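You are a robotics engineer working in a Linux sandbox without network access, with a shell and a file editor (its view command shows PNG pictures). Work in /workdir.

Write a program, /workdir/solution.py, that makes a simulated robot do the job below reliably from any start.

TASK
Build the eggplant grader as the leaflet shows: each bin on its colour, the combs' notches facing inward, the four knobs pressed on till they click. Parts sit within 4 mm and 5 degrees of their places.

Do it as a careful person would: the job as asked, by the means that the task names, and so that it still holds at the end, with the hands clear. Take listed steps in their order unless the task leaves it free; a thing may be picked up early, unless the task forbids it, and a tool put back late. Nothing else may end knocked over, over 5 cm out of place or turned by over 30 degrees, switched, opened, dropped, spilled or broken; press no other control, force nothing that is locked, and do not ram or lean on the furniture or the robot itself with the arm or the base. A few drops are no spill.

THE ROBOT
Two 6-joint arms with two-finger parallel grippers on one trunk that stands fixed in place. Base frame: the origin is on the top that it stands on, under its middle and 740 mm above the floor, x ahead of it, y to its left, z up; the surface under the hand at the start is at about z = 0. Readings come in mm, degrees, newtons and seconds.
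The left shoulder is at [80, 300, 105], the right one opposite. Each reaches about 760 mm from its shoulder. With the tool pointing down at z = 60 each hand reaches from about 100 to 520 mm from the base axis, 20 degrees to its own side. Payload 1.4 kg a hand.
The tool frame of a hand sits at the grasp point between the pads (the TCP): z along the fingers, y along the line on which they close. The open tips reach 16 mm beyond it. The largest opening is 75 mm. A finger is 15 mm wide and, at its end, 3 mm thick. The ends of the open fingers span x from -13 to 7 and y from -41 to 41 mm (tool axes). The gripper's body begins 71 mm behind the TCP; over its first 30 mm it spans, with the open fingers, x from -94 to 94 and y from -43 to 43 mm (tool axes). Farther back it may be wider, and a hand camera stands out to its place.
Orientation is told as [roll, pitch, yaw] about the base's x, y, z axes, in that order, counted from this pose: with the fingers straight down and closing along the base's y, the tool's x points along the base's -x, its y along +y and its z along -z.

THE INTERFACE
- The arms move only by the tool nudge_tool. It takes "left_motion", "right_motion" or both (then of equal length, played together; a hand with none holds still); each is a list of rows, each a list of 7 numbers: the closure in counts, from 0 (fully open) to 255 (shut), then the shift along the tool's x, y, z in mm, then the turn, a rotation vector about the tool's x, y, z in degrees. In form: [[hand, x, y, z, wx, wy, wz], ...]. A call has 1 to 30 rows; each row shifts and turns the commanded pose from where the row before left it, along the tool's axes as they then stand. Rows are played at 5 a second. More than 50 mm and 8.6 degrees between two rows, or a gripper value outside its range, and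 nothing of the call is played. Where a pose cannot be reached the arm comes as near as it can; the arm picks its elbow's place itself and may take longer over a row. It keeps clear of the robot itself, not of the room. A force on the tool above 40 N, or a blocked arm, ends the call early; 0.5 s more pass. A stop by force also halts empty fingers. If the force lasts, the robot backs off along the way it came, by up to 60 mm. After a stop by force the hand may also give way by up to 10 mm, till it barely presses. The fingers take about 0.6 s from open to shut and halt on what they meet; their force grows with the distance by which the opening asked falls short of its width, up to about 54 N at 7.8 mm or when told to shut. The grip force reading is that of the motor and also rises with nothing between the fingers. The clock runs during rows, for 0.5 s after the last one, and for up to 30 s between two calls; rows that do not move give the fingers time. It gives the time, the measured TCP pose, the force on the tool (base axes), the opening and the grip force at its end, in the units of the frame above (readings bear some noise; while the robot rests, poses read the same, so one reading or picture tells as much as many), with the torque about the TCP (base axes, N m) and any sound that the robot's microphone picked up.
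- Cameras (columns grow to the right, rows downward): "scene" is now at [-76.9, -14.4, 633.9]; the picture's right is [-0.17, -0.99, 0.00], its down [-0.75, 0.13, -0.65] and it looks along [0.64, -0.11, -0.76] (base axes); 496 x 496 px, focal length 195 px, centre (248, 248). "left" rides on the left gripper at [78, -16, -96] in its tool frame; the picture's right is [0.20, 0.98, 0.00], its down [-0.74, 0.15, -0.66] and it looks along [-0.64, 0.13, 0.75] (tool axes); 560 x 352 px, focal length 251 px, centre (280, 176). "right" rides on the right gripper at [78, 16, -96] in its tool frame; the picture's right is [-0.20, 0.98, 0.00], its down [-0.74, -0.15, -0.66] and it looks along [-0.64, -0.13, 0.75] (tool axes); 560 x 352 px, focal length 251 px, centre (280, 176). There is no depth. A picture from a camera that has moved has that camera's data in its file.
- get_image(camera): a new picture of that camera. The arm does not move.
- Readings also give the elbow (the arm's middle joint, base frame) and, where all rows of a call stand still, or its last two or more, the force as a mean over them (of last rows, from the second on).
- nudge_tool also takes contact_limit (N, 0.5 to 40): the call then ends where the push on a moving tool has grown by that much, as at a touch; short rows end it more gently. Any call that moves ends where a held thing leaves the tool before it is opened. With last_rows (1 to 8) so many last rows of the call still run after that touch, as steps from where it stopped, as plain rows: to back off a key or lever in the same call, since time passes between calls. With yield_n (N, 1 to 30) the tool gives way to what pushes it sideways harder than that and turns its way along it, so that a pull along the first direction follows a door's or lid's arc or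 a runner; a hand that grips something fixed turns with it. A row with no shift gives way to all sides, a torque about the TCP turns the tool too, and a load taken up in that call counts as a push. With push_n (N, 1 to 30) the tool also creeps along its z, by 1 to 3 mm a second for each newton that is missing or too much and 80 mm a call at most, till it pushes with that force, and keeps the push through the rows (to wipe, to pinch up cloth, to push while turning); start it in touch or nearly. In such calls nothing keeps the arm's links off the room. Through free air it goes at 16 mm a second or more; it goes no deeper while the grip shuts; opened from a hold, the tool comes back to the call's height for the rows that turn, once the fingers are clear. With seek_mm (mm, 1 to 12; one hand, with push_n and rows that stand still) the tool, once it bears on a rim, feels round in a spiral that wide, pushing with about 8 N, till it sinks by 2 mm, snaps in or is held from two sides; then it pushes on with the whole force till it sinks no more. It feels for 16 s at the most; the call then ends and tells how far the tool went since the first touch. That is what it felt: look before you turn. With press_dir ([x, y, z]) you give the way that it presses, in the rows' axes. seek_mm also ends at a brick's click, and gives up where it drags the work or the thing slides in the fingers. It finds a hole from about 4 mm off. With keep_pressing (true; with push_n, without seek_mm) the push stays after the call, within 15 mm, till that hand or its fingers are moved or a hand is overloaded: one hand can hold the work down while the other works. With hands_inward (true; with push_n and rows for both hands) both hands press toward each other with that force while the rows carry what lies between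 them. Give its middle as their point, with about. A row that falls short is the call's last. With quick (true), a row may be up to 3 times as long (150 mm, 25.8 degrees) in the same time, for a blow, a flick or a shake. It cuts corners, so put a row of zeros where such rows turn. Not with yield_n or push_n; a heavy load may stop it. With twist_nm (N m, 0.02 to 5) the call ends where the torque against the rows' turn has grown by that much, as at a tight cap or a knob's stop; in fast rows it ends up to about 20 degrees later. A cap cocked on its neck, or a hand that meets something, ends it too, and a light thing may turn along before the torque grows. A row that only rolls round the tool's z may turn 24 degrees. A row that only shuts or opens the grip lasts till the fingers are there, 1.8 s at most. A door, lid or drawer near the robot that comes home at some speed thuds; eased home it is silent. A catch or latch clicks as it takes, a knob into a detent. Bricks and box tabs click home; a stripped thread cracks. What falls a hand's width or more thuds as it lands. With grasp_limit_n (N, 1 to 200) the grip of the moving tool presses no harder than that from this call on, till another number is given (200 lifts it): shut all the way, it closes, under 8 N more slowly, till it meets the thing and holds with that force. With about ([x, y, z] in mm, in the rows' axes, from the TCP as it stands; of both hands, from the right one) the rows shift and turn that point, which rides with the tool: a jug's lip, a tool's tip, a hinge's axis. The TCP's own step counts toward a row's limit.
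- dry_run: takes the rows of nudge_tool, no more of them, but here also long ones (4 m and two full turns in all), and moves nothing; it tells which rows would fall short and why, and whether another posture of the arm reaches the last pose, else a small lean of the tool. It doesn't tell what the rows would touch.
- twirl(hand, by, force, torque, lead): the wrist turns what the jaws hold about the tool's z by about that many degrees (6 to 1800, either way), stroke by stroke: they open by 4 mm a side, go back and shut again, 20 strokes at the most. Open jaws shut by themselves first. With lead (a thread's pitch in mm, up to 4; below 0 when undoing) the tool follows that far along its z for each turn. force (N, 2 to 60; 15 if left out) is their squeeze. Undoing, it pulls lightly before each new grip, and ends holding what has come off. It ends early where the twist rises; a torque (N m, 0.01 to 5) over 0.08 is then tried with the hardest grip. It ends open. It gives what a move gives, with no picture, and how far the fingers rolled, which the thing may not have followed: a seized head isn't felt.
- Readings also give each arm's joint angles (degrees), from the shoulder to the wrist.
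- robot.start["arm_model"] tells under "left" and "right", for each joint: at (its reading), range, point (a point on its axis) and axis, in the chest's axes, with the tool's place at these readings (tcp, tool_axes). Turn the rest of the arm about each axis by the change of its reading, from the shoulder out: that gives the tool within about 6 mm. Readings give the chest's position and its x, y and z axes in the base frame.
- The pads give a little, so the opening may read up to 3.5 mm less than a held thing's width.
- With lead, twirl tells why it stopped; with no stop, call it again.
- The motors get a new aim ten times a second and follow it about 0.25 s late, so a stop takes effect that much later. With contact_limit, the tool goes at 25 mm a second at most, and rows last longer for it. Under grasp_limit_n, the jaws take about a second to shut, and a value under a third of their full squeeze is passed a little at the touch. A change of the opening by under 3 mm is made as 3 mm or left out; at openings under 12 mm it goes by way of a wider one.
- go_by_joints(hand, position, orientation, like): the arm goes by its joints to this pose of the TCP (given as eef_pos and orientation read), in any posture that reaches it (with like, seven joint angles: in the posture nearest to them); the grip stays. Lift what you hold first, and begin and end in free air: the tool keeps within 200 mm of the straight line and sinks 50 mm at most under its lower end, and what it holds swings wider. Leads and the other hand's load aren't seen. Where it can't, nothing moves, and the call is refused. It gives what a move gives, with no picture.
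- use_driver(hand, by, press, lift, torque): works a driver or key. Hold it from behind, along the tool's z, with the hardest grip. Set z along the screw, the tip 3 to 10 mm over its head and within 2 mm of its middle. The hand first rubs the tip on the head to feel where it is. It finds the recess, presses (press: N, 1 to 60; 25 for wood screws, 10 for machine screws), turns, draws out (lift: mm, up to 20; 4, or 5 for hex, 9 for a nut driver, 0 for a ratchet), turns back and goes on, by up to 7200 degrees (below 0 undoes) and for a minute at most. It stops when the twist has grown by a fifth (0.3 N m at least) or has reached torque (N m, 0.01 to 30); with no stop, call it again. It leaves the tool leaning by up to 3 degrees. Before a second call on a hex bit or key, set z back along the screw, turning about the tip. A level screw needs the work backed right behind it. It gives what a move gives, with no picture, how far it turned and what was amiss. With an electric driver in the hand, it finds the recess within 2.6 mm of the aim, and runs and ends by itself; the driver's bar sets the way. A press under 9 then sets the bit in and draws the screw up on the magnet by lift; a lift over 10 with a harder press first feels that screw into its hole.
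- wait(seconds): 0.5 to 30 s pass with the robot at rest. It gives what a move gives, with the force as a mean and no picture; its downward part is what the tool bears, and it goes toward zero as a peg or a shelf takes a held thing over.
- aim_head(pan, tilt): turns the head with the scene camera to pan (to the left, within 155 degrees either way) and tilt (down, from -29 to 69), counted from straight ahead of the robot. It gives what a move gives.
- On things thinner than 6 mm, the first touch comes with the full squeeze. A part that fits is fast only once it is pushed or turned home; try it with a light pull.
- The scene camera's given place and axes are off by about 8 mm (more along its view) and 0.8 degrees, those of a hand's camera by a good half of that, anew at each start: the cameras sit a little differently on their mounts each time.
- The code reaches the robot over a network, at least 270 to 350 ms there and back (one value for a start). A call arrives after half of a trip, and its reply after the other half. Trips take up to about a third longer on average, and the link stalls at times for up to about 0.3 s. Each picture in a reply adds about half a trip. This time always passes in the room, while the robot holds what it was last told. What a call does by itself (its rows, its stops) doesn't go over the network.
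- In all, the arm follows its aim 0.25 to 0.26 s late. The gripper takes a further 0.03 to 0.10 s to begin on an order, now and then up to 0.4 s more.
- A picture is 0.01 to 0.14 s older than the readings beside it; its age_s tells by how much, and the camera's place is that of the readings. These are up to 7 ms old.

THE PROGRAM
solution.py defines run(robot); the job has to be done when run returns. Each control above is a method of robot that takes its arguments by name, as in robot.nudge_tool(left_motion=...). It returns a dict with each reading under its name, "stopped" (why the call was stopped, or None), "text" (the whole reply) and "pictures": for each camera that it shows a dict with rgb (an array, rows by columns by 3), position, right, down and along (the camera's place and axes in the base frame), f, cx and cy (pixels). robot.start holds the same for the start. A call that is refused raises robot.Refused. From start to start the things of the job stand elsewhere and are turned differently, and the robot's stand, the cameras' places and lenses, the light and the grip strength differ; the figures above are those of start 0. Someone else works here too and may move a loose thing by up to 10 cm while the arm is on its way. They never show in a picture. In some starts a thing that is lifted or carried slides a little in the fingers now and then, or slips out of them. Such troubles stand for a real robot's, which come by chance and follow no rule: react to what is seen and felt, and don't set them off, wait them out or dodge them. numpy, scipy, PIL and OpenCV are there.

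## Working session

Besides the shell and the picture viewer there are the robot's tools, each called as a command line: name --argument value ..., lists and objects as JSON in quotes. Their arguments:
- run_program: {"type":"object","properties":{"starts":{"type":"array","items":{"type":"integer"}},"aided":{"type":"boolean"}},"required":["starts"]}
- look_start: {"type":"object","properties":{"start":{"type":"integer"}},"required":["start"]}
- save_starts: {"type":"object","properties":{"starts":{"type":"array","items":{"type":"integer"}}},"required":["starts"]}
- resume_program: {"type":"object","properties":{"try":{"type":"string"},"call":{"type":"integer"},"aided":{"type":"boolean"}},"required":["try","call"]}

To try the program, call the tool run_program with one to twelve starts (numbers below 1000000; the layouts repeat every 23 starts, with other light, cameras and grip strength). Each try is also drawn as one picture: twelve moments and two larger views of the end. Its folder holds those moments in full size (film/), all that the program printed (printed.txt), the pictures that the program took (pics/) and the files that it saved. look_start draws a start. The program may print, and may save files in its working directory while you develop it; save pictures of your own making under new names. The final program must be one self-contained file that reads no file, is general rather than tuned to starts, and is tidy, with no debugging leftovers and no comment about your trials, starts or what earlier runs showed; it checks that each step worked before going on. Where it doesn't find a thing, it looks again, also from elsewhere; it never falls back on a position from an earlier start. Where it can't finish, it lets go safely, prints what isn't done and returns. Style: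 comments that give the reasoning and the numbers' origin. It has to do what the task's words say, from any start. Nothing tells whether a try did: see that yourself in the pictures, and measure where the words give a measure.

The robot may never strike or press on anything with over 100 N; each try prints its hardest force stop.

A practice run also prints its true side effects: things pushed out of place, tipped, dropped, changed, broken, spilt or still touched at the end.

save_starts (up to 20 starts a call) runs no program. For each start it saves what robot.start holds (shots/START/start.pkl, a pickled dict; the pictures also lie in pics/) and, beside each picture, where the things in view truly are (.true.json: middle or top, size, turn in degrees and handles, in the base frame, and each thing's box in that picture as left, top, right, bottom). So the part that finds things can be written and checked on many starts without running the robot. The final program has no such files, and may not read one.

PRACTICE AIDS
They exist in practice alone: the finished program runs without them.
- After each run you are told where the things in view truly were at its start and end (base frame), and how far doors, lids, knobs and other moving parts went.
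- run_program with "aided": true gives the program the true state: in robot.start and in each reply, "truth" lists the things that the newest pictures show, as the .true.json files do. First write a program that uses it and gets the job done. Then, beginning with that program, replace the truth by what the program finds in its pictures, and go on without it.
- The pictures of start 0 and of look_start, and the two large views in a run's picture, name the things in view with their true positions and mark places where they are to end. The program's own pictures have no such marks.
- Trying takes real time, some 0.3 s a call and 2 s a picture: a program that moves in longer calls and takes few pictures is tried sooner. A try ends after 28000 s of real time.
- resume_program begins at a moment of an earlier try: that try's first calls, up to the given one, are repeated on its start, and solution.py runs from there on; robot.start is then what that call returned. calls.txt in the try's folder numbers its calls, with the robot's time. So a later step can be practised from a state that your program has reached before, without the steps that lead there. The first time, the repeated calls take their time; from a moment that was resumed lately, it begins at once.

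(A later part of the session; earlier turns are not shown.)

```bash
cd /workdir && cat dev/p25_parts.py dev/p40_belief.py
```

```text
# ---------------------------------------------------------------------------
# The robot's body and the parts.  Sizes in mm, measured in close pictures.
# ---------------------------------------------------------------------------

FULL_OPENING = 75.0
TIP = 16.0                   # the fingers end this far beyond the TCP
PINCH = 9.0                  # and hold best this far beyond it


@lru_cache(maxsize=200)
def gripper_shape(opening):
    """Two fins, straight on the camera's side (+x), and the body."""
    shape = Shape()
    for side in (-1, 1):
        def at(x, out, z):
            return np.array([x, side * (opening / 2 + out), z])

        tip_in, tip_out, tip_back = at(6.1, -0.3, 14.5), at(6.1, 2.6, 14.5), at(-5.4, -0.3, 14.5)
        knee_in, knee_out, knee_back = at(6.2, 1.25, -12.2), at(6.2, 7.3, -12.2), at(-32.2, 1.25, -12.2)
        root_in, root_out, root_back = at(6.4, 3.45, -50), at(6.4, 22.8, -50), at(-94, 3.45, -50)
        shape.solid([tip_in, tip_out, tip_back, knee_in, knee_out, knee_back], "robot")
        shape.solid([knee_in, knee_out, knee_back, root_in, root_out, root_back, at(-94, 3, -42)], "robot")
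        shape.box((-94, 7), (root_in[1], root_out[1] + side), (-75, -50), "robot")
        shape.line([root_in, knee_in, tip_in, tip_out, knee_out, 0.1 * knee_out + 0.9 * root_out])
        shape.line([tip_in, tip_back, knee_back])
    shape.box((-94, 12), (-45, 45), (-100, -60), "robot")
    return shape


@lru_cache(maxsize=200)
def hand_balls(hand, opening):
    """Balls (x, y, z, radius; tool axes) that cover the hand.  Points on the fingers come last."""
    side = 1 if hand == "right" else -1
    balls = [(88, 16 * side, -108, 27), (55, 12 * side, -112, 14), (30, 9 * side, -112, 14),
             (5, 6 * side, -112, 14), (-44, 0, -112, 36), (-44, 0, -148, 36), (-84, 0, -102, 22)]
    balls += [(x, y, -75, 26) for x in (-76, -44, -12) for y in (-24, 24)]
    balls += [(x, k * (opening / 2 + out), -60, 15) for x, out in ((-5, 12), (-40, 8), (-80, 2)) for k in (-1, 1)]
    # The fin's edges as (x, outward from the pad, z): closely dotted where it goes between parts
    lower = [(7, 7.5, -12), (6.5, 2.8, TIP), (-6, 2, TIP), (-32, 3, -12), (-15, 6, -12)]
    inner = [(7, 1, -12), (6.5, 0, TIP), (-6, 0, TIP), (-32, 1, -12)]
    upper = [(7, 12, -22), (7, 23, -50), (-40, 13, -42), (-94, 6, -40), (-60, 4, -28), (-40, 3, -18)]
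    fin = np.r_[dotted(lower, 5), dotted(inner, 6), dotted(upper, 14)]
    for k in (-1, 1):
        balls += [(x, k * (opening / 2 + out), z, 0) for x, out, z in fin]
    return np.array(balls, float)


LINK_BALLS = 18              # how many balls link_balls gives; the first 7 reach up to the elbow


def link_balls(points, axes):
    """Balls (..., n, 4) that cover an arm's links, from the foot outward, given its chain."""
    foot, shoulder, elbow, wrist, cross = np.moveaxis(points, -2, 0)[:5]
    bulge = np.cross(unit(wrist - elbow), axes[..., 2, :])      # the forearm is cranked to this side
    motor = -axes[..., 4, :]           # the motor of joint 5 stands out along its axis
    balls = [(foot + 35 * UP, 48), (foot + 100 * UP, 52)]
    balls += [(shoulder + s * (elbow - shoulder), r) for s, r in ((0.2, 38), (0.4, 36), (0.6, 38), (0.8, 44), (1, 52))]
    balls += [(elbow + s * (wrist - elbow) + h * bulge, r) for s, h, r in
              ((0.08, 45, 54), (0.25, 48, 50), (0.4, 38, 38), (0.55, 28, 36), (0.7, 19, 36), (0.85, 10, 40), (1, 0, 44))]
    balls += [((cross + wrist) / 2, 38), (cross, 38), (cross + 68 * motor, 42), ((cross + wrist) / 2 + 50 * motor, 38)]
    return np.stack([np.concatenate([p, np.full_like(p[..., :1], r)], -1) for p, r in balls], -2)


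def stand_shape():
    """The head's pole, which leans back, and the plates that the arms stand on."""
    shape = Shape()
    shape.box((-35, 65), (-50, 50), (0, 30), "robot")
    shape.solid(np.r_[box_corners((-20, 45), (-32, 32), [30]), box_corners((-200, -130), (-32, 32), [450])], "robot")
    for x, y, _ in ARM_AXIS.values():
        shape.box((x - 40, x + 40), (y - 104, y + 104), (0, 10), "robot")
    return shape


# The base's own axes: x from the yellow end to the blue end, y away from the labels.
# Every part has 1 mm of play to each side in its place.
BOARD = 12.0                 # top of the board
RIB_HEIGHT = 5.0             # of the ribs around the bins
RAIL_TOP = 32.0
CELLS = {"yellow": -91.05, "orange": -30.35, "red": 30.35, "blue": 91.05}
SLOT = 139.2                 # x of each comb's middle


def base_shape():
    shape = Shape()
    shape.block((-163, 163), (-114, 114), (0, BOARD), "wood")
    shape.rectangle((-163, 163), (-114, 114), 0)
    shape.mark((-163, 163), (-114, 114), (6,), "wood", 7, 4)
    for colour, x in CELLS.items():
        for half, y in ((24.1, (-68.3, 68.3)), (27.1, (-110.1, -86.1))):
            shape.box((x - half, x + half), y, (BOARD, BOARD + 0.2), colour)
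            shape.rectangle((x - half, x + half), y, BOARD + 0.2)
        shape.mark((x - 24, x + 24), (-110, 68), (BOARD,), colour, 9, 2)
    for x in (-60.7, 0, 60.7):
        shape.box((x - 1.5, x + 1.5), (-75.3, 75.3), (BOARD, BOARD + RIB_HEIGHT), "wood")
    for side in (-1, 1):
        shape.box((-122, 122), (side * 76.3, side * 82.3), (BOARD, BOARD + RIB_HEIGHT), "wood")
        x = side * SLOT
        for k in (-1, 1):
            shape.block((x + k * 9.3, x + k * 15.0), (-80, 80), (BOARD, RAIL_TOP), "wood")
            shape.block((x - 11.4, x + 11.4), (k * 105.3, k * 112), (BOARD, RAIL_TOP), "wood")
    return shape


BIN_HEIGHT = 40.0
BIN_RIM = (28.1, 75.4)       # half sizes at the rim and at the foot
BIN_FOOT = (25.5, 72.5)


def bin_shape(colour):
    shape = Shape()
    levels = [(*BIN_RIM, BIN_HEIGHT), (*BIN_FOOT, 0)]
    shape.box((-BIN_FOOT[0], BIN_FOOT[0]), (-BIN_FOOT[1], BIN_FOOT[1]), (0, 4), colour)
    for side in (-1, 1):
        walls = [(inward, end) for inward in (0, 1.3) for end in (-1, 1)]
        shape.solid([(side * (x - t), k * (y - 2), z) for x, y, z in levels for t, k in walls], colour)
        shape.solid([(k * (x - 2), side * (y - t), z) for x, y, z in levels for t, k in walls], colour)
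        for x, y, z in levels:         # the corners are rounded
            wall = 1.3 * side * (z > 0)
            shape.rims.append(((side * x, 6 - y, z), (side * x, y - 6, z), (wall, 0, 0)))
            shape.rims.append(((6 - x, side * y, z), (x - 6, side * y, z), (0, wall, 0)))
    shape.mark((-27, 27), (-74, 74), (4, 20, 36), colour, 7, 4)
    return shape


# A comb's own axes: y along it, x to the side on which its pockets are open.
COMB_TOP = {"green": 105.2, "white": 80.6}
POCKETS = {"green": (-46.1, -15.4, 15.4, 46.1), "white": (-76.0, -25.2, 25.2, 76.0)}
POCKET_DEPTH = 12.4
POCKET_BACK = -4.75
PIN = 94.4                   # y of the pins, and of the keeper bar's holes
PIN_LENGTH = 23.0


def comb_shape(colour):
    shape = Shape()
    top, floor = COMB_TOP[colour], COMB_TOP[colour] - POCKET_DEPTH
    shape.box((-8, 8), (-104, 104), (0, floor), colour)
    shape.box((-8, POCKET_BACK), (-104, 104), (floor, top), colour)
    shape.line([(8, -104, top), (-8, -104, top), (-8, 104, top), (8, 104, top)])
    shape.uprights((-8, 8), (-104, 104), (0, top))
    shape.rectangle((-8, 8), (-104, 104), 0)
    cuts = [-104] + [y + k * 6.5 for y in POCKETS[colour] for k in (-1, 1)] + [104]
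    for a, b in zip(cuts[::2], cuts[1::2]):
        shape.box((POCKET_BACK, 8), (a, b), (floor, top), colour)
        shape.line([(8, a, top), (8, b, top)])
    for a, b in zip(cuts[1::2], cuts[2::2]):
        shape.line([(8, a, top), (POCKET_BACK, a, top), (POCKET_BACK, b, top), (8, b, top),
                    (8, b, floor), (8, a, floor)], closed=True)
    for y in (-PIN, PIN):
        shape.post(0, y, (top, top + PIN_LENGTH), 2.7, "steel")
    # The white comb's sides can be as grey as the table; only its top stands out.
    shape.mark((-8, 8), (-104, 104), (top - 2,) if colour == "white" else (top - 40, top - 3), colour, 6, 4)
    if colour == "green":
        shape.marks += [(colour, (12, top - 3), (0, k * 96, 0), (0, k * 112, 0)) for k in (-1, 1, -1, 1)]
    return shape


HOLDER_FLOOR = 8.0


def holder_shape():
    shape = Shape()
    shape.block((-50, 50), (-90, 90), (0, HOLDER_FLOOR), "brown")
    for side in (-1, 1):
        for x in ((-46, -36.5), (-17.5, 17.5), (36.5, 46)):
            shape.box(x, (side * 62, side * 76), (HOLDER_FLOOR, 22), "brown")
    shape.mark((-50, 50), (-90, 90), (HOLDER_FLOOR,), "black", 6, 2)
    return shape


ROD_HALF = 143.0             # a rod lies along its own y
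ROD_RADIUS = 5.0
RACK_SLOTS = (-46.2, -15.4, 15.4, 46.2)
RACK_HEIGHT = 18.0           # of the rods' axes


def rod_shape():
    shape = Shape()
    ends = [ring((0, 0, y), ROD_RADIUS)[:, [0, 2, 1]] for y in (-ROD_HALF, ROD_HALF)]
    shape.solid(np.concatenate(ends), "steel")
    shape.rounds.append((np.array([0, -ROD_HALF, 0]), np.array([0, ROD_HALF, 0]), ROD_RADIUS))
    for end in ends:
        shape.line(end, closed=True)
    shape.mark((-5, 5), (-ROD_HALF, ROD_HALF), (0,), "steel", 7, 4)
    return shape


def rack_shape():
    shape = Shape()
    shape.block((-11, 11), (-84.4, 84.4), (0, 4.5), "brown")
    width, floor, top = (-61.3, 61.3), RACK_HEIGHT - ROD_RADIUS, 17.5
    cuts = np.sort(np.r_[width, np.add.outer(RACK_SLOTS, (-5.6, 5.6)).ravel()])
    for y in ((-98.2, -84.4), (84.4, 98.2)):
        shape.box(width, y, (0, floor), "brown")
        shape.rectangle(width, y, 0)
        shape.uprights(width, y, (0, top))
        shape.rectangle(width, y, top)
        for x in zip(cuts[::2], cuts[1::2]):
            shape.box(x, y, (floor, top), "brown")
    return shape


KEEPER_HEIGHT = 13.8


def keeper_shape():
    shape = Shape()
    shape.block((-8, 8), (-104, 104), (0, KEEPER_HEIGHT), "black")
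    shape.rectangle((-8, 8), (-104, 104), 0)
    for y in (-PIN, PIN):              # a hole looks like a darker disc
        shape.solid(np.r_[ring((0, y, KEEPER_HEIGHT), 3.55), ring((0, y, KEEPER_HEIGHT + 0.1), 3.55)], "robot")
        shape.line(ring((0, y, KEEPER_HEIGHT), 3.55), closed=True)
        shape.holes += [(0, y, 0), (0, y, KEEPER_HEIGHT)]
    shape.mark((-8, 8), (-104, 104), (4, 11), "black", 6, 4)
    return shape


KNOB_RADIUS = 9.35
KNOB_HEIGHT = 18.0
KNOB_SHOULDER = 15.8         # where its chamfer begins


def knob_shape():
    shape = Shape()
    shape.post(0, 0, (0, KNOB_SHOULDER), KNOB_RADIUS, "red")
    shape.solid(np.r_[ring((0, 0, KNOB_SHOULDER), KNOB_RADIUS), ring((0, 0, KNOB_HEIGHT), 7)], "red")
    for z in (0, KNOB_SHOULDER):
        shape.line(ring((0, 0, z), 1.02 * KNOB_RADIUS, 12), closed=True)
    shape.holes.append((0, 0, 0))
    shape.marks = [("red", (5, 13), 3 * p, 16 * p) for p in ring((0, 0, 0), 1, 8)]
    return shape


def leaflet_shape():
    """A sheet of 420 x 300 on a wedge of 60 degrees; the origin is the middle of its lower edge."""
    def at(y, up):
        return np.array([0.5 * up, y, 0.866 * up])

    shape = Shape()
    shape.solid([p for y in (-210, 210) for p in (at(y, 0), at(y, 300), (150, y, 0))], "white")
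    shape.line([at(-210, 120), at(-210, 0), at(210, 0), at(210, 120)])
    pairs = [(at(y, 12), (-12, y, 0)) for y in np.linspace(-190, 190, 6)]
    pairs += [(at(k * 196, up), at(k * 224, up)) for up in (12, 25) for k in (-1, 1)]
    # Its eight drawings tell it from the foot of a wall.
    pairs += [(at(y, up + 55), at(y, up)) for y in (-152, -50, 50, 152) for up in (55, 183)]
    shape.marks = [("white", (0,), *pair) for pair in pairs]
    return shape


# ---------------------------------------------------------------------------
# What is believed: one Kalman filter over the arms' errors and the things' poses
# ---------------------------------------------------------------------------

class Belief:
    """Mean x and covariance P.  Functions of x come with the entries that they use."""

    def __init__(self):
        self.x, self.P = np.zeros(0), np.zeros((0, 0))

    def add(self, spread):
        block = len(self.x) + np.arange(len(spread))
        self.x = np.r_[self.x, np.zeros(len(spread))]
        self.P = block_diag(self.P, np.diag(np.square(spread)))
        return block

    def loosen(self, block, spread):
        self.P[block, block] += np.square(spread)

    def fade(self, block, keep, spread):
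        """Forget all but a share of what is known beyond the block's usual spread."""
        self.x[block] *= keep
        self.P[block] *= keep
        self.P[:, block] *= keep
        self.loosen(block, np.sqrt(1 - keep ** 2) * np.asarray(spread))

    def slopes(self, function, used):
        def of_used(values):
            x = self.x.copy()
            x[used] = values
            return function(x)

        A = np.zeros((len(function(self.x)), len(self.x)))
        A[:, used] = jacobian(of_used, self.x[used])
        return A

    def covariance(self, function, used):
        A = self.slopes(function, used)
        return A @ self.P @ A.T

    def directions(self, function, used):
        """Columns D such that x + D w, with w of unit spread, covers all that function can tell."""
        A = self.slopes(function, used)
        values, vectors = np.linalg.eigh(A @ self.P @ A.T)
        return self.P @ A.T @ vectors[:, values > 1e-5] / np.sqrt(values[values > 1e-5])

    def take(self, D, w, cov):
        self.x = self.x + D @ w
        self.P = self.P - D @ (np.eye(len(w)) - cov) @ D.T

    def require(self, function, used):
        """Learn that function(x) is 0, give or take 1."""
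        D = self.directions(function, used)
        w = np.zeros(D.shape[1])
        for _ in range(3):
            J = jacobian(lambda v: function(self.x + D @ v), w)
            H = J.T @ J + np.eye(len(w))
            w = w - np.linalg.solve(H, J.T @ function(self.x + D @ w) + w)
        self.take(D, w, np.linalg.inv(H))


def spread(across, up, tilt, yaw):
    """Spreads of a pose (mm, degrees) for a parent whose z is up."""
    return np.array([across, across, up, tilt, tilt, yaw], float)


def difference(A, B):
    """Shift and turn from pose B to pose A, along the axes that both are given in."""
    return np.r_[A[:3, 3] - B[:3, 3], rotvec(A[:3, :3] @ B[:3, :3].T)]


class Thing:
    """Something whose pose is believed relative to its parent: a thing, a hand, or the table (None)."""

    def __init__(self, belief, name, shape, grain=4.0, period=180.0, proof=0.55):
        self.belief, self.name, self.shape = belief, name, shape
        self.grain, self.period = grain, period      # step of a search for it; its yaw's period
        self.proof = proof                           # the share of its edges that makes sure of it
        self.block = belief.add(np.zeros(6))
        self.parent = self.anchor = None
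        self.last_pose = None                        # where it was when it was lost
        self.give = np.zeros(6)                      # how far it may move at a light touch
        self.seen = 0.0                              # the share of its edges, if the newest picture showed it there
        self.missed = False                          # whether a picture showed that it is not there
        self.confirmed = False                       # whether a hand's camera has shown it there
        self.fallen = False                          # whether it lies where it may be in the way
        self.viewpoints = []                         # from where it was seen lately, in its axes

    def found(self):
        return self.anchor is not None and (not isinstance(self.parent, Thing) or self.parent.found())

    def forget(self):
        if self.found():
            self.last_pose = self.pose()
        self.parent = self.anchor = None
        self.confirmed = self.missed = False

    def root(self):
        """What it lies on, or that lies on, down to the table."""
        return self.parent.root() if isinstance(self.parent, Thing) else self

    def relative(self, x=None):
        v = (self.belief.x if x is None else x)[self.block]
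        return pose(self.anchor[:3, 3] + v[:3], turn(v[3:]) @ self.anchor[:3, :3])

    def pose(self, x=None):
        return self.parent.pose(x) @ self.relative(x) if self.parent else self.relative(x)

    def middle(self):
        return apply(self.pose(), self.shape.middle())

    def used(self):
        return np.r_[self.block, self.parent.used()] if self.parent else self.block

    def put(self, parent, T, unsure):
        self.parent, self.anchor, self.viewpoints = parent, T, []
        self.belief.fade(self.block, 0.0, unsure)

    def attach(self, parent, turned=np.eye(4)):
        """Change the parent (and the own axes, for ones that look alike), keeping what is known."""
        def relative(x):
            return (inv(parent.pose(x)) if parent else np.eye(4)) @ self.pose(x) @ turned

        belief, anchor = self.belief, relative(self.belief.x)
        F = np.eye(len(belief.x))
        F[self.block] = belief.slopes(lambda x: difference(relative(x), anchor), uses(self, parent))
        belief.P = F @ belief.P @ F.T
        belief.x[self.block] = 0
        self.parent, self.anchor, self.viewpoints = parent, anchor, []

    def loosen(self, unsure):
        """It may have moved by that much along its parent's axes.  In a hand it turns about the pinch."""
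        moves = np.diag(unsure).astype(float)
        if isinstance(self.parent, Arm):
            moves[3:, :3] = np.cross(np.radians(moves[3:, 3:]), self.relative()[:3, 3] - PINCH * UP)
        self.belief.P[np.ix_(self.block, self.block)] += moves.T @ moves

    def rests_at(self, place, play):
        """Learn that it has sunk into a place on its parent, where it has so many mm of play."""
        def off(x):
            T = self.relative(x)
            return np.r_[(T - place)[:3, 3] / [play, play, 0.15], (T - place)[2, :2] / np.radians(0.1)]

        if self.relative()[:2, 1] @ place[:2, 1] < 0:          # one end looks like the other
            place = place @ flat(0, 0, 180)
        self.belief.require(off, self.block)


class Part(Thing):
    """A thing that is to be built in."""

    def __init__(self, belief, name, shape, grips, colour=None, topples=(), **search):
        """topples: the tilts about its y, from upright, at which it may come to rest after a fall."""
        super().__init__(belief, name, shape, **search)
        self.grips, self.colour, self.topples = grips, colour, topples
        self.faces = np.array([np.eye(3)] + [rot("z", yaw) @ rot("y", -tilt) for tilt in topples for yaw in (0, 180)])
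        self.failures = []                           # the Moves that went wrong, or None where there was none

    def toppled(self):
        return bool(self.topples) and self.pose()[2, 2] < 0.7


def uses(*owners):
    return np.unique(np.concatenate([owner.used() for owner in owners if owner]))


class Head:
    """The scene camera."""

    name = "scene"

    def __init__(self, belief, start):
        self.belief = belief
        self.picture = Picture(start["pictures"]["scene"])
        self.mount = belief.add([6, 6, 9, 0.8, 0.8, 0.8])          # as the interface tells
        self.play = belief.add(np.zeros(6))
        self.trunk = belief.add([6, 6, 0, 0, 0, 2.5])              # the arms' frame is a little off the head's

    def note_picture(self, picture):
        self.picture = picture

    def camera(self, x=None):
        x = self.belief.x if x is None else x
        return twist(x[self.trunk]) @ self.picture.camera @ twist(x[self.mount] + x[self.play])

    def used(self):
        return np.r_[self.mount, self.play, self.trunk]

    def shake(self, share=1.0):
        self.belief.fade(self.play, 0.0, share * np.array([1, 1, 1, 0.2, 0.2, 0.2]))
```

```bash
cd /workdir && cat dev/p62_fallen.py dev/p65_grips.py
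```

```text
# ---------------------------------------------------------------------------
# Finding a part that has fallen: it may lie any way up, and on other things
# ---------------------------------------------------------------------------

def ridges(shape):
    """Points on the edges of a shape's convex body, with the normals of the two faces and a weight."""
    hull = ConvexHull(np.concatenate([c for c, paint in zip(shape.corners, shape.paints) if paint == shape.paints[0]]))
    normals, rows = hull.equations[:, :3], []
    for face, others in enumerate(hull.neighbors):
        for other in others[(others > face) & (normals[others] @ normals[face] < 0.999)]:
            a, b = hull.points[np.intersect1d(hull.simplices[face], hull.simplices[other])]
            length = np.linalg.norm(b - a)
            count = int(length / 20) + 1
            rows += [np.r_[p, normals[face], normals[other], length ** 0.6 / count]
                     for p in np.linspace(a, b, 2 * count + 1)[1::2]]
    rows = np.array(rows, np.float32)
    return rows[:, :3], rows[:, 3:6], rows[:, 6:9], rows[:, 9]


class Glimpse:
    """A picture that is kept to rate poses of a part by, with all that hides the part in it or looks like it."""

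    def __init__(self, world, eye, shape):
        picture = self.picture = eye.picture
        self.camera, self.shape, self.ridges = eye.camera(), shape, ridges(shape)
        self.bodies, self.blinds = world.bodies(eye), world.blinds(eye)
        rays = picture.rays(np.mgrid[:picture.height:2, :picture.width:2][::-1].transpose(1, 2, 0))
        depth, paint, _, owner = cast(self.bodies, rays.reshape(-1, 3))
        depth = np.minimum(depth, 999)
        depth[behind_balls(rays.reshape(-1, 3) * depth[:, None], self.blinds)] = 0
        depth[(owner >= 0) & (TONE[paint] == TONE[shape.paints[0]])] = 0
        depth = cv2.erode(depth.reshape(rays.shape[:2]).astype(np.float32), np.ones((2, 2), np.uint8))
        depth = depth.repeat(2, 0).repeat(2, 1)[:picture.height, :picture.width]
        values = picture.standing_out(PAINTS[TONE[shape.paints[0]]]).astype(np.float32)
        self.maps = np.dstack([cv2.GaussianBlur(values, (0, 0), 1.5), np.log(picture.rgb.mean(2) + 8), depth])

    def _read(self, points):
        """The maps' values at points (n, 3) in the camera's axes; NaN where these are hidden."""
        pixels = np.resize(self.picture.project(points).astype(np.float32), (len(points) // 1000 + 1, 1000, 2))
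        values = cv2.remap(self.maps, pixels, None, cv2.INTER_LINEAR).reshape(-1, 3)[:len(points)]
        return np.where(values[:, 2:] > np.maximum(points[:, 2:] - 4, 30), values[:, :2], np.nan)

    def score(self, poses, margin):
        """For poses (n, 4, 4): how well the part's paint shows margin mm inside its outline, and not so far outside."""
        points, first, second, weights = self.ridges
        T = (inv(self.camera) @ poses).astype(np.float32)
        eyes = -np.einsum("ni,nij->nj", T[:, :3, 3], T[:, :3, :3])
        a, b = (eyes @ normals.T - (points * normals).sum(1) for normals in (first, second))
        n, k = np.nonzero(a * b < 0)       # of an edge's two faces, the camera sees one
        out = unit(np.abs(b[n, k, None]) * first[k] + np.abs(a[n, k, None]) * second[k])
        at, out = (np.einsum("nij,nj->ni", T[n, :3, :3], v) for v in (points[k], margin * out))
        on, beside = (self._read(T[n, :3, 3] + at + side * out)[:, 0] for side in (-1, 1))
        contrast = np.nan_to_num(np.clip(on - beside, -0.3, 1), nan=UNSEEN_MARK)
        score = np.bincount(n, weights[k] * contrast, len(T)) / np.maximum(np.bincount(n, weights[k], len(T)), 1e-6)
        # A hole that faces the camera is darker than all around it; only that tells which way up the part is.
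        for mouth in np.array(self.shape.holes, float):
            spots = placed(T, mouth + np.r_[[np.zeros(3)], ring((0, 0, 0), 5.8, 6)])
            light = self._read(spots.reshape(-1, 3))[:, 1].reshape(len(T), -1)
            facing = ramp(unit(eyes - mouth)[:, 2] * (1 if mouth[2] else -1), 0.25, 0.6)
            score += 0.2 * facing * np.nan_to_num(ramp(np.sort(light[:, 1:])[:, 1] - light[:, 0], 0, 0.3) - 0.4)
        return score

    def evidence(self, T):
        """How many of the part's edges the picture shows with it at T, less those that it lacks.  Small ones count too."""
        matches = Matches(self.picture, [(self.shape, inv(self.camera) @ T)] + self.bodies, [0], self.blinds)
        matches.search(4)
        zero = np.zeros(len(matches.body))
        return (matches.assign(zero, zero + 1.2)[1] - 0.45) @ matches.fellows ** -0.6


def lying(shape, faces, centres, random):
    """Random poses of a shape with its middle over these points: on one of its faces or leaning, yawed by up to 90."""
    count = len(centres)
    tilts = random.normal(size=(count, 3)) * [1, 1, 0] * random.exponential(0.06, (count, 1))
    R = Rotation.from_rotvec(tilts).as_matrix() @ turns(2, random.uniform(-90, 90, count)) @ random.choice(faces, count)
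    poses = np.tile(np.eye(4), (count, 1, 1))
    poses[:, :3, :3] = R
    poses[:, :2, 3] = centres[:, :2] - (R @ shape.middle())[:, :2]
    poses[:, 2, 3] = random.exponential(15, count) * random.integers(0, 2, count) - (R[:, 2] @ shape.hull().T).min(1)
    return poses


def best_pose(glimpses, shape, faces, poses, random):
    """The pose that the glimpses bear out best, and its score.

    The poses given are improved by random steps, ever finer ones for ever fewer of the best.
    """
    def rate(T, margin):
        # Other things being equal, it lies flat and on the table.
        tilt = np.degrees(np.arccos(np.clip((T[:, 2, :3] @ faces[:, 2].T).max(1), -1, 1)))
        height = np.abs(placed(T, shape.hull())[..., 2].min(1))
        return np.mean([g.score(T, margin) for g in glimpses], 0) - 0.02 * np.sqrt(tilt) - 0.01 * np.sqrt(height)

    scores, middle, half = rate(poses, 3.5), shape.middle(), (shape.high - shape.low) / 2
    levers = np.hypot(np.roll(half, 1), np.roll(half, 2))
    for keep, size, steps in ((2000, 8, 5), (800, 6, 10), (300, 4, 20), (150, 2.5, 30), (40, 1.2, 40)):
        poses, margin = poses[np.argsort(-scores)[:keep]], min(1 + size / 2, 3.5)
        scores = rate(poses, margin)
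        for _ in range(steps):
            moves = size * random.standard_t(3, (len(poses), 6)) * random.integers(0, 2, (len(poses), 6))
            step = np.tile(np.eye(4), (len(poses), 1, 1))
            step[:, :3, :3] = Rotation.from_rotvec(moves[:, 3:] / levers).as_matrix()
            step[:, :3, 3] = middle + moves[:, :3] - step[:, :3, :3] @ middle
            tried = poses @ step
            rated = rate(tried, margin)
            poses[rated > scores], scores = tried[rated > scores], np.maximum(rated, scores)
    return poses[scores.argmax()], scores.max()


# ---------------------------------------------------------------------------
# How the parts may be held, and where they belong
# ---------------------------------------------------------------------------

BACK_OFF = 45.0              # a hand comes and goes this far along its fingers
LEANS = np.arange(-52.5, 53, 7.5)
HALF_TURN = flat(0, 0, 180)


def backed(T, distance=BACK_OFF):
    return T @ pose((0, 0, -distance))


def raised(T, height):
    return T + height * (pose(UP) - np.eye(4))


class Grips:
    """The tool poses, in a part's axes, at which it can be pinched, each with a cost."""

    def __init__(self, shape, pinches, width, wide, weight, alike=(np.eye(4), HALF_TURN)):
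        """pinches: (point, direction of closing, that of the fingers, cost); wide: the opening to come with;
        weight: in N, as the arm feels it; alike: the turns that leave the part looking the same."""
        self.width, self.wide, self.weight, self.alike = width, wide, weight, np.array(alike)
        self.loose = max(width + 8, 13.0)         # smaller openings are reached by way of a wider one
        poses, costs = [], []
        for point, across, along, cost in pinches:
            for y in (across, -across):
                for lean in LEANS:
                    z = rot(y, lean) @ along
                    poses.append(pose(point - PINCH * z, np.c_[np.cross(y, z), y, z]))
                    costs.append(cost + (lean / 45) ** 2)
        poses, room = np.array(poses), np.inf
        for hand in HANDS:
            balls = hand_balls(hand, wide)
            for back in (0, 15, 30):
                far = shape.distance(placed(backed(poses, back), balls), balls[:, 3] + 12)
                room = np.minimum(room, (far - 1.15 * balls[:, 3]).min(1))
        self.poses = poses[room > 2.5]
        self.costs = (costs + ramp(room, 6, 2.5))[room > 2.5]
        corners = shape.hull()
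        edges = [dotted([a, b], 10) for a in corners for b in corners if (b > a).sum() == 1 and (b >= a).all()]
        self.outline = np.unique(np.concatenate(edges), axis=0)


def from_above(point, R, cost):
    """A pinch whose fingers close along R's x and point against its z."""
    return np.array(point, float), R[:, 0], -R[:, 2], cost


def bin_grips(shape):
    """By a wall, which slopes by 2 degrees: the gap between two bins is too narrow for a finger."""
    pinches = []
    for k in (-1, 1):
        pinches += [from_above((k * 26.35, y, 30), rot("y", 2 * k), abs(y) / 40) for y in (-30, -15, 0, 15, 30)]
        pinches += [from_above((x, k * 73.8, 30), rot("x", -2.4 * k) @ rot("z", 90), 2.0) for x in (-10, 0, 10)]
    return Grips(shape, pinches, 3.0, 24.0, 0.5)


def comb_grips(shape, colour):
    """Below the pockets; the farther from the middle, the more its weight twists it in the fingers."""
    pinches = [from_above((0, y, COMB_TOP[colour] - 21), np.eye(3), (y / 28) ** 2) for y in range(-50, 51, 10)]
    return Grips(shape, pinches, 16.0, 34.0, COMB_TOP[colour] / 44, [np.eye(4)])


def rod_grips(shape):
    """Near the middle; with the very tips only if it lies on the table or close to another."""
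    pinches = [from_above(rot("y", roll) @ (0, y, z), rot("y", roll), (y / 25) ** 2 + (roll / 45) ** 2 + z)
               for y in range(-60, 61, 15) for z, step in ((0, 10), (3.5, 40), (5, 20)) for roll in range(-40, 41, step)]
    return Grips(shape, pinches, 2 * ROD_RADIUS, 22.0, 0.6,
                 [pose(R=rot("z", end) @ rot("y", roll)) for end in (0, 180) for roll in range(-80, 81, 10)])


def keeper_grips(shape):
    pinches = [from_above((0, y, z), np.eye(3), (y / 40) ** 2 + (z - 8.5) / 4)
               for y in range(-60, 61, 15) for z in (8.5, 10, 11.5)]
    pinches += [from_above((5, y, KEEPER_HEIGHT / 2), rot("y", 90), 3 + (y / 40) ** 2) for y in range(-60, 61, 30)]      # toppled
    return Grips(shape, pinches, 16.0, 34.0, 0.4)


def knob_grips(shape):
    """Upright; on its side, across it or by its ends; on its head."""
    pinches = [from_above(z * UP, rot("z", yaw), (z - 9) / 4) for yaw in range(0, 180, 15) for z in (9, 10.5, 12)]
    pinches += [from_above((x, 0, 9), rot("y", 90) @ rot("z", yaw), 3 + x / 2) for x in (0, 1.5, 3) for yaw in (0, 90)]
    pinches += [from_above(z * UP, rot("z", yaw) @ rot("y", 180), 3) for yaw in range(0, 180, 15) for z in (6, 8)]
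    return Grips(shape, pinches, 2 * KNOB_RADIUS, 36.0, 0.0, [flat(0, 0, yaw) for yaw in range(0, 360, 15)])


# The part's ends (across, along, up; from their places) before and after one of them goes in,
# and how far off (across, along) that end may be for it.
Stage = namedtuple("Stage", "hover sunk window")


class Seat:
    """Where a part belongs: a pose in its parent's axes."""

    TOLERANCE, TILT = 3.3, 3.5   # the task's 4 mm and 5 degrees, less what the pictures may be off

    def __init__(self, parts, parent, T, depth, ends, window=(1.0, 1.0), slide=0.0, lift=None, clicks=False):
        """parts: those that may go here; depth: how far a part sinks after it can first touch;
        ends: [(point of the part, what takes it)]; slide: how far short of its stop the first end may go in;
        lift: height at which it is in the open; clicks: whether it has to be pressed home."""
        self.parts, self.part = parts, None
        self.falls = False           # whether a part is let go before it rests
        self.parent, self.T, self.depth, self.ends, self.clicks = parent, T, depth, ends, clicks
        self.window, self.slide, self.lift = np.array(window), slide, lift or depth + 20
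        self.roomy = min(window) > 2 and not slide

    def tilted(self, tilt, drop):
        """A copy of this Seat on the table, at which the part is let go tilted about its y and so many mm up."""
        seat, T = copy(self), self.T @ pose(R=rot("y", -tilt))
        seat.T, seat.falls = raised(T, drop - apply(T, self.parts[0].shape.hull())[:, 2].min()), tilt + drop > 0
        return seat

    def points(self):
        return np.array([point for point, _ in self.ends], float)

    def takers(self):
        return list(dict.fromkeys(taker for _, taker in self.ends if taker))

    def relative(self):
        return self.T

    def pose(self):
        return self.parent.pose() @ self.relative() if self.parent else self.relative()

    def _axes(self):
        """Level axes: across, along (from the first end to the last) and up."""
        along = unit(self.pose()[:3, 1] * [1, 1, 0]) * (-1 if self.ends[0][0][1] > 0 else 1)
        return np.c_[np.cross(along, UP), along, UP]

    def miss(self, T):
        """How far from their places the ends are with the part at T."""
        return (apply(T, self.points()) - apply(self.pose(), self.points())) @ self._axes()

    def missed_by(self, miss):
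        """The part's pose at which its ends are that far from their places."""
        T = self.pose()
        ends = apply(T, self.points())
        to = ends + miss @ self._axes().T
        R = turn(np.degrees(np.cross(unit(ends[-1] - ends[0]), unit(to[-1] - to[0])))) @ T[:3, :3]
        return pose(to[0] - R @ self.points()[0], R)

    def stages(self):
        """A long part goes in one end first, so that only one thing at a time has to be hit.

        Where it can, that end enters short of its stop and then slides up against it, which frees
        the other end lengthwise; the sides then guide it down like the blades of scissors.
        """
        def at(slide, heights, lowest):
            return np.array([(0, slide, max(self.depth + height, lowest)) for height in heights[:len(self.ends)]])

        if self.roomy:
            return [Stage(at(0, (2, 2), 0.5), at(0, (-5, -5), 0.5), self.window)]
        first = Stage(at(self.slide, (2, 11), 0.5), at(self.slide, (-6, 3), -0.5), self.window)
        if self.slide:
            beyond = -0.8 * self.slide             # the soft wrist makes a newton or less of this
            return [first, Stage(at(beyond, (-6.5, 3), 0.5), at(beyond, (-11, -9), -0.5), self.window)]
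        return [first, Stage(at(0, (-7, 2), 0.5), at(0, (-12, -6), -0.5), self.window)][:len(self.ends)]

    def holds(self, T):
        """Whether a part at T is in it: on a rim it would be higher by the whole depth, or tilted."""
        miss = min((self.miss(T @ turned) for turned in (np.eye(4), HALF_TURN)), key=np.linalg.norm)
        aside = miss[:, :2].mean(0, keepdims=True) if self.roomy else miss[:, :2]      # a bin may be yawed in its cell
        return (np.hypot(*aside.T).max() < self.TOLERANCE and np.abs(miss[:, 2]).max() < max(0.6 * self.depth, 3.0)
                and T[:3, 2] @ self.pose()[:3, 2] > np.cos(np.radians(self.TILT)))

    def ends_in(self, T):
        """How many of the ends, from the first on, have gone in with the part at T."""
        return int(np.cumprod(self.miss(T)[:, 2] < max(self.depth - 2.4, 3.0)).sum())


class RodSeat(Seat):
    """Between a pocket of the tall comb and the one across from it, wherever the combs stand."""

    TOLERANCE, TILT = 6.5, 180   # half a pocket: once in, a rod has less play than pictures of it have scatter

    def __init__(self, rods, base, combs, number):
        # A rod is round, so it finds its pocket from some millimetres off.
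        ends = [((0, -ROD_HALF, 0), combs[0]), ((0, ROD_HALF, 0), combs[1])]
        super().__init__(rods, base, None, POCKET_DEPTH, ends, (3.0, 4.0), 4.5)
        self.pockets = [(comb, (POCKET_BACK, k * POCKETS[comb.colour][number], COMB_TOP[comb.colour] - POCKET_DEPTH + ROD_RADIUS))
                        for comb, k in zip(combs, (1, -1))]

    def relative(self):
        a, b = (apply(comb.relative(), pocket) for comb, pocket in self.pockets)
        along = unit(b - a)
        across = unit(np.cross(along, UP))
        return pose((a + b) / 2, np.c_[across, along, np.cross(across, along)])


class Hunt:
    """Where an opening may truly be, given the spots at which a part has failed to go in."""

    SPOTS = np.mgrid[-3:3.1:0.25, -3:3.1:0.25].reshape(2, -1).T

    def __init__(self, window):
        self.window, self.misses = window, 0
        self.odds = (1 + (self.SPOTS ** 2).sum(1)) ** -2.5      # pictures place it within a millimetre, mostly

    def _hits(self, landings):
        return np.exp(-0.7 * cdist(landings / self.window, self.SPOTS / self.window) ** 3)

    def aim(self):
        return self.SPOTS[(self._hits(self.SPOTS) @ self.odds).argmax()]

    def failed(self, landing):
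        self.odds = self.odds * (1 - 0.9 * self._hits(landing[None])[0])
        self.misses += 1
```

```bash
cd /workdir && cat dev/p80_survey.py dev/p90_job.py
```

```text
# ---------------------------------------------------------------------------
# Getting about, and finding out where everything is
# ---------------------------------------------------------------------------

def parked(arm, outward):
    """The rest pose, swung outward by so many degrees."""
    return np.r_[outward * np.sign(ARM_AXIS[arm.name][1]), REST[1:]]


class Scout:
    """Moves the arms through free air and looks for things."""

    def __init__(self, world, planner):
        self.world, self.planner = world, planner
        self.swings = cycle((65, -25, 30))

    def floor(self):
        """Height up to which things may stand that are not yet found, or that someone has moved."""
        return max([35.0] + [t.shape.high[2] + 10 for t in self.world.things if not t.found()])

    def travel(self, arm, goal):
        for _ in range(4):
            corners = self.planner.route(arm, goal, self.floor()) or self._with_room(arm, goal)
            if not corners and not self._get_clear(arm):
                raise Mishap(f"no free way for the {arm.name} arm")
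            if corners and arm.run_through(corners):
                return
        raise Mishap(f"the {arm.name} arm is blocked")

    def _get_clear(self, arm):
        """Draw the hand back or up from a spot that is too tight to set out from.  False if that would not help."""
        tools = np.array([raised(backed(arm.pose(), back), up) for up in (0, 30) for back in (0, 30)])
        q = arm.solve(tools)
        room = np.minimum(self.planner.clearance(arm, np.nan_to_num(q)), TRAVEL_GAP)
        best = np.where(joint_room(q) > 1, room - [0, 2, 2, 4], -99).argmax()
        return best > 0 and arm.go(tools[best], step=6, free=False)

    def _with_room(self, arm, goal):
        """The route to a goal after the other arm has made way, or None."""
        other, route = self.world.other(arm), partial(self.planner.route, floor=self.floor())
        for outward in () if other.held else (0, 35, 55, 70):
            with other.imagined_at(parked(other, outward)):
                corners = route(arm, goal)
            aside = corners and route(other, parked(other, outward))
            if aside and other.run_through(aside):
                return corners
        return None

    def rest(self, arm):
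        if np.abs(arm.joints() - REST)[1:].max() > 4 and not self.visit(arm, [parked(arm, a) for a in (0, 35, 70)]):
            raise Mishap(f"the {arm.name} arm cannot be drawn in")

    def swing(self, outward):
        """Swing both arms outward at rest, where they are too high up to meet anything."""
        for arm in self.world.arms:
            self.rest(arm)
        for arm in self.world.arms:
            arm.run_through([parked(arm, outward)])

    def visit(self, arm, views):
        """Go to the first of these views that there is a way to; false if there is none."""
        for q in views[:4]:
            with suppress(Mishap):
                self.travel(arm, q)
                return True
        return False

    def find_missing(self, eye, least):
        """Search the eye's picture for all that is not yet found; true if nothing is missing then."""
        world = self.world
        for thing in world.things:
            if not thing.parent and not thing.found():
                world.find(eye, thing, least=least)
        return len(world.known()) == len(world.things)

    def overview(self, least):
        """Look over the table with the scene camera, with the arms swung this way and that."""
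        for _ in range(3):
            self.swing(next(self.swings))
            self.world.look(self.world.head)
            if self.find_missing(self.world.head, least):
                break
        self.swing(0)

    def tune(self, arm, base):
        """Learn how the camera sits on the hand, and from looks at the base how the arm errs."""
        world, planner = self.world, self.planner
        for opening in (FULL_OPENING, 15, 45):
            arm.open_to(opening)
            world.sight_fingers(arm)
        good = 0
        for _ in range(6):
            # At first the hand may be some centimetres from where it is read.
            target, floor = base.pose()[:3, 3], max(self.floor(), 110 if good else 150)
            if good:
                views = planner.views(arm, target, (300, 420), floor=floor)
                views = views[np.argsort(-np.linalg.norm(views[:8] - arm.joints(), axis=1))]
            else:
                views = planner.best_views(arm, [target], (300, 420), base, [((0, 0, 0), None)], floor=floor)
            if self.visit(arm, views):
                world.snap(arm)
                good += world.align(arm, base) > GOOD_SHARE
            if good == 3:
                return self.rest(arm)
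        raise Mishap(f"the {arm.name} hand's camera does not show the base")

    def nearest_first(self, point):
        return sorted(self.world.arms, key=lambda arm: np.linalg.norm(ARM_AXIS[arm.name] - point))

    def look_at(self, point, thing=None, unlike=(), floor=60):
        """Take a picture of a point on the table, or a thing there, from close by.  Gives the arm used."""
        floor = max(self.floor(), floor)
        for arm in self.nearest_first(point):
            self.rest(self.world.other(arm))
            if thing:
                ends = [(end, None) for end in (thing.shape.low, thing.shape.high)]
                views = self.planner.best_views(arm, [point], (200, 340), thing, ends, unlike=unlike, floor=floor)
            else:
                views = sorted(self.planner.views(arm, point, (200, 340), unlike, floor=floor)[:12],
                               key=lambda q: np.linalg.norm((fk(arm.name, q) @ arm.lens())[:2, 3] - point[:2]))
            if self.visit(arm, views):
                self.world.look(arm)
                return arm
        return None

    def confirm(self, thing):
        """Check from close by what was found from afar; forget it if it is not there."""
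        world = self.world
        for _ in range(2):
            family = world.family(thing)
            main = family[len(family) // 2]
            arm = self.look_at(main.middle(), main)
            if not arm:
                continue
            for other in world.known():
                if not other.parent and not other.confirmed:
                    other.confirmed = world.verify(arm, other)
            self.find_missing(arm, 0.7)
            if thing.confirmed:
                return
        thing.forget()
        world.decoys.append((thing.name, thing.last_pose[:2, 3]))

    def locate(self, part):
        """Find a part within some 200 mm of where it was lost, however it lies.  False if it is not there.

        The best guess so far is looked at from ever other sides, till two pictures in a row leave it unchanged.
        """
        world, shape, last = self.world, part.shape, part.last_pose
        faces = rot("z", yaw_of(last)) @ part.faces          # no fall turns a comb's pockets round
        centre = apply(last, shape.middle()) * [1, 1, 0]
        spots = cycle([centre] * 3 + list(ring(centre, 140, 5)))
        angle = np.degrees(5 / np.linalg.norm(shape.high - shape.low))
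        world.at_work, glimpses, proofs = [], [], 0
        for count in range(16):
            guess, spot = (part.pose(), part.middle()) if part.found() else (last, next(spots))
            eye = self.look_at(spot, part.found() and part, [g.camera[:3, 3] for g in glimpses[-2:]], floor=100)
            guessed, seen = part.found(), part.seen > 0
            part.forget()
            glimpses = glimpses[-4:] + [Glimpse(world, eye, shape)] if eye else glimpses[1:]
            if not eye or len(glimpses) < 2:
                continue
            centres = world.random.choice([centre, spot], 30000) + 45 * world.random.standard_t(3, (30000, 3))
            T, score = best_pose(glimpses, shape, faces, np.r_[[guess] * 20, lying(shape, faces, centres, world.random)], world.random)
            unchanged = guessed and gap(T, guess)[0] < 5
            proofs = (proofs + 1) * (unchanged and seen)
            if score > UNSEEN_MARK + 0.07 and (seen or not unchanged):
                part.put(None, T, spread(2, 1.5, min(angle, 2), angle))
            if proofs > 1 and score > max(0.55 - 0.03 * count, 0.3):      # a plain view scores 0.5 and more
                world.study(eye)
                part.confirmed = part.fallen = True
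                return True
        part.forget()
        return False

    def find_again(self, thing):
        """Look for a thing that seems to be gone: once more at its place, then around it, then everywhere."""
        if thing.found():
            self.world.at_work = [thing]
            self.look_at(thing.middle(), thing)
            if not thing.missed:
                return
        if thing.root().missed:
            thing = thing.root()
        for _ in range(2):
            thing.forget()
            if isinstance(thing, Part) and self.locate(thing):
                return
            self.overview(0.6)
            self.survey()
            if not isinstance(thing, Part):        # the survey takes everything to stand upright on the table
                return

    def survey(self):
        """Find everything that is not yet found, and confirm it.  The longer that takes, the less will do."""
        world = self.world
        spots = [np.array([x, y, 0.0]) for y in (-480, 330, -220, 60) for x in (200, 480)]
        searches = 0
        for _ in range(5 * len(spots) + len(world.things)):
            doubtful = [t for t in world.known() if not t.parent and not t.confirmed]
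            if doubtful:
                self.confirm(doubtful[0])
                continue
            if len(world.known()) == len(world.things):
                return
            searches += 1
            least = max(0.66 - 0.015 * searches, 0.5)
            if searches % 5 == 0:
                self.overview(least)
            else:
                spots = spots[1:] + spots[:1]
                arm = self.look_at(spots[-1])
                if arm:
                    self.find_missing(arm, least)
        raise Mishap("not found: " + ", ".join(t.name for t in world.things if not t.found()))


# ---------------------------------------------------------------------------
# The job
# ---------------------------------------------------------------------------

class Job:
    def __init__(self, robot):
        self.world = world = World(robot)
        self.planner = Planner(world)
        self.scout = Scout(world, self.planner)
        self.fitter = Fitter(world, self.planner, self.scout)

        # Big things come first: what is found is masked in the search for the rest.
        self.leaflet = world.add(Thing, "leaflet", leaflet_shape(), grain=6, period=360)
        self.base = world.add(Thing, "base", base_shape(), grain=6, period=360)
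        self.base.give = spread(0.6, 0, 0, 0.2)
        grips = bin_grips(bin_shape("red"))
        self.bins = [world.add(Part, f"{colour} bin", bin_shape(colour), grips, colour, grain=5) for colour in CELLS]
        holder = world.add(Thing, "comb holder", holder_shape(), period=360)
        self.combs = []
        for colour, T in (("green", flat(-27, 0, 0, HOLDER_FLOOR)), ("white", flat(27, 0, 180, HOLDER_FLOOR))):
            shape = comb_shape(colour)
            self.combs.append(world.add(Part, f"{colour} comb", shape, comb_grips(shape, colour), colour))
            self.combs[-1].put(holder, T, [0.8, 2, 0.2, 0.2, 0.3, 0.4])
            self.combs[-1].give = np.array([0.4, 0.4, 0.05, 0.05, 1.2, 0.2])       # it rocks in its slot
        rack = world.add(Thing, "rod rest", rack_shape(), grain=3, period=360)
        grips = rod_grips(rod_shape())
        self.rods = [world.add(Part, "rod", rod_shape(), grips, grain=3) for _ in RACK_SLOTS]
        for rod, x in zip(self.rods, RACK_SLOTS):
            rod.put(rack, pose((x, 0, RACK_HEIGHT)), [0.4, 1, 0.2, 0.1, 0.1, 0.2])
        grips = keeper_grips(keeper_shape())       # shadows look like a keeper bar, so it needs more proof
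        self.keepers = [world.add(Part, "keeper bar", keeper_shape(), grips, topples=[90], grain=3.5, proof=0.76)
                        for _ in range(2)]
        grips = knob_grips(knob_shape())
        self.knobs = [world.add(Part, "knob", knob_shape(), grips, topples=[90, 180], grain=2.5, period=1)
                      for _ in range(4)]
        self.seats = set()                         # those of the steps begun so far

    def prepare(self):
        world, scout = self.world, self.scout
        for arm in world.arms:             # straight up and back from the table
            arm.run_through([REST])
        scout.overview(0.65)
        for thing in (self.leaflet, self.base):
            if not thing.found():
                raise Mishap(f"the {thing.name} is not to be seen")
            thing.confirmed = True
        for arm in world.arms:
            scout.tune(arm, self.base)
        world.look(world.head)
        scout.survey()

    @contextmanager
    def imagined_built(self):
        """For as long as this lasts, believe that all but the knobs is in its place."""
        saved, seated = self.world.save(), []
        for seat in self.bin_seats() + self.comb_seats() + self.rod_seats() + self.keeper_seats():
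            seated.append(next(part for part in seat.parts if part not in seated))
            seated[-1].put(seat.parent, seat.relative(), np.zeros(6))
        try:
            yield
        finally:
            self.world.restore(saved)

    def bring_forward(self, knob):
        """Put a knob aside while that is easy, if the grader would wall it in later."""
        planner, seats = self.planner, self.knob_seats()

        def handy(T, enough):
            return enough(move and move.cost < 4 for move in (planner.direct(knob, T, seat) for seat in seats))

        spots = sorted(planner.free_spots(knob, 150), key=partial(planner.ease, knob, knob.pose()))
        with self.imagined_built():
            spot = not handy(knob.pose(), any) and next((spot for spot in spots if handy(spot.pose(), all)), None)
        if spot:
            self.fill([spot])

    def build(self):
        """The leaflet's steps.  The bins are looked over again before the rods shut them in."""
        for knob in self.knobs:
            self.bring_forward(knob)
        bins = self.bin_seats()
        for seats in (bins, bins + self.comb_seats(), self.rod_seats(), self.keeper_seats(), self.knob_seats()):
            self.seats.update(seats)
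            for _ in range(3):
                self.fill(seats)
                self.fitter.inspect(seats)
                if all(seat.part for seat in seats):
                    break
            else:
                self.fill(seats)

    def fill(self, seats):
        """Fill the empty seats, and deal with whatever goes wrong on the way."""
        for _ in range(12 + 3 * len(seats)):
            if all(seat.part for seat in seats):
                return
            try:
                self.fitter.free_hands()
                for thing in self.world.things:
                    if thing.anchor is None:
                        self.scout.find_again(thing)
                self.fitter.install(*self.next_step(seats))
            except Mishap as mishap:
                print(f"{mishap}; trying anew")
        if not all(seat.part for seat in seats):
            raise Mishap("too many tries have failed")

    def next_step(self, seats):
        """The first empty seat and its part; but of parts that are all alike, a fallen one or else the easiest."""
        empty = [seat for seat in seats if not seat.part]
        empty = [seat for seat in empty if seat.parts == empty[0].parts]
        parts = [part for part in empty[0].parts if part not in [seat.part for seat in seats]]
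        ease = np.array([[self.planner.ease(part, part.pose(), seat) for seat in empty] for part in parts]).clip(0, 20)
        rows, columns = linear_sum_assignment(ease)
        delay = np.array([12 * len(part.failures) - 40 * (part.fallen and None not in part.failures) for part in parts])
        k = (ease[rows, columns] + delay[rows]).argmin()
        return parts[rows[k]], empty[columns[k]]

    def leave(self):
        """End with the hands empty and drawn in, whatever has gone before."""
        for _ in range(3):
            with suppress(Mishap):
                self.fitter.free_hands()
        for arm in self.world.arms:
            with suppress(Mishap):
                if arm.held:
                    self.fitter.lower_and_let_go(arm)
                self.scout.rest(arm)

    def left_over(self):
        seated = [seat.part for seat in self.seats if seat.part and seat.part.found() and seat.holds(seat.part.pose())]
        return [part.name for part in self.world.things if isinstance(part, Part) and part not in seated]

    def bin_seats(self):
        """From the far end on: each is held by the wall that faces the cells still empty."""
        base = self.base
        store = np.mean([part.pose()[:3, 3] for part in self.bins], 0)
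        ends = [((0, y, 0), base) for y in (-BIN_FOOT[1], BIN_FOOT[1])]
        return [Seat([part], base, flat(CELLS[part.colour], 0, 0, BOARD), RIB_HEIGHT, ends, (2.5, 2.5), lift=BIN_HEIGHT + 15)
                for part in self.bins[::1 if apply(inv(base.pose()), store)[0] > 0 else -1]]

    def comb_seats(self):
        ends = [((0, y, 0), self.base) for y in (-90, 90)]
        return [Seat([part], self.base, flat(side * SLOT, 0, 90 + 90 * side, BOARD), RAIL_TOP - BOARD, ends, (1.0, 3.0), 2.5)
                for part, side in zip(self.combs, (-1, 1))]

    def rod_seats(self):
        return [RodSeat(self.rods, self.base, self.combs, number) for number in range(4)]

    def keeper_seats(self):
        return [Seat(self.keepers, comb, pose(COMB_TOP[comb.colour] * UP), PIN_LENGTH, [((0, y, 0), comb) for y in (-PIN, PIN)])
                for comb in self.combs]

    def knob_seats(self):
        return [Seat(self.knobs, comb, pose((0, y, COMB_TOP[comb.colour] + KEEPER_HEIGHT)), PIN_LENGTH - KEEPER_HEIGHT,
                     [((0, 0, 0), comb)], clicks=True) for comb in self.combs for y in (-PIN, PIN)]


def run(robot):
    job = Job(robot)
    try:
        job.prepare()
        job.build()
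    except Mishap as mishap:
        print(f"giving up: {mishap}")
    job.leave()
    print("not built in: " + ", ".join(job.left_over()) if job.left_over() else "the grader is built")
```

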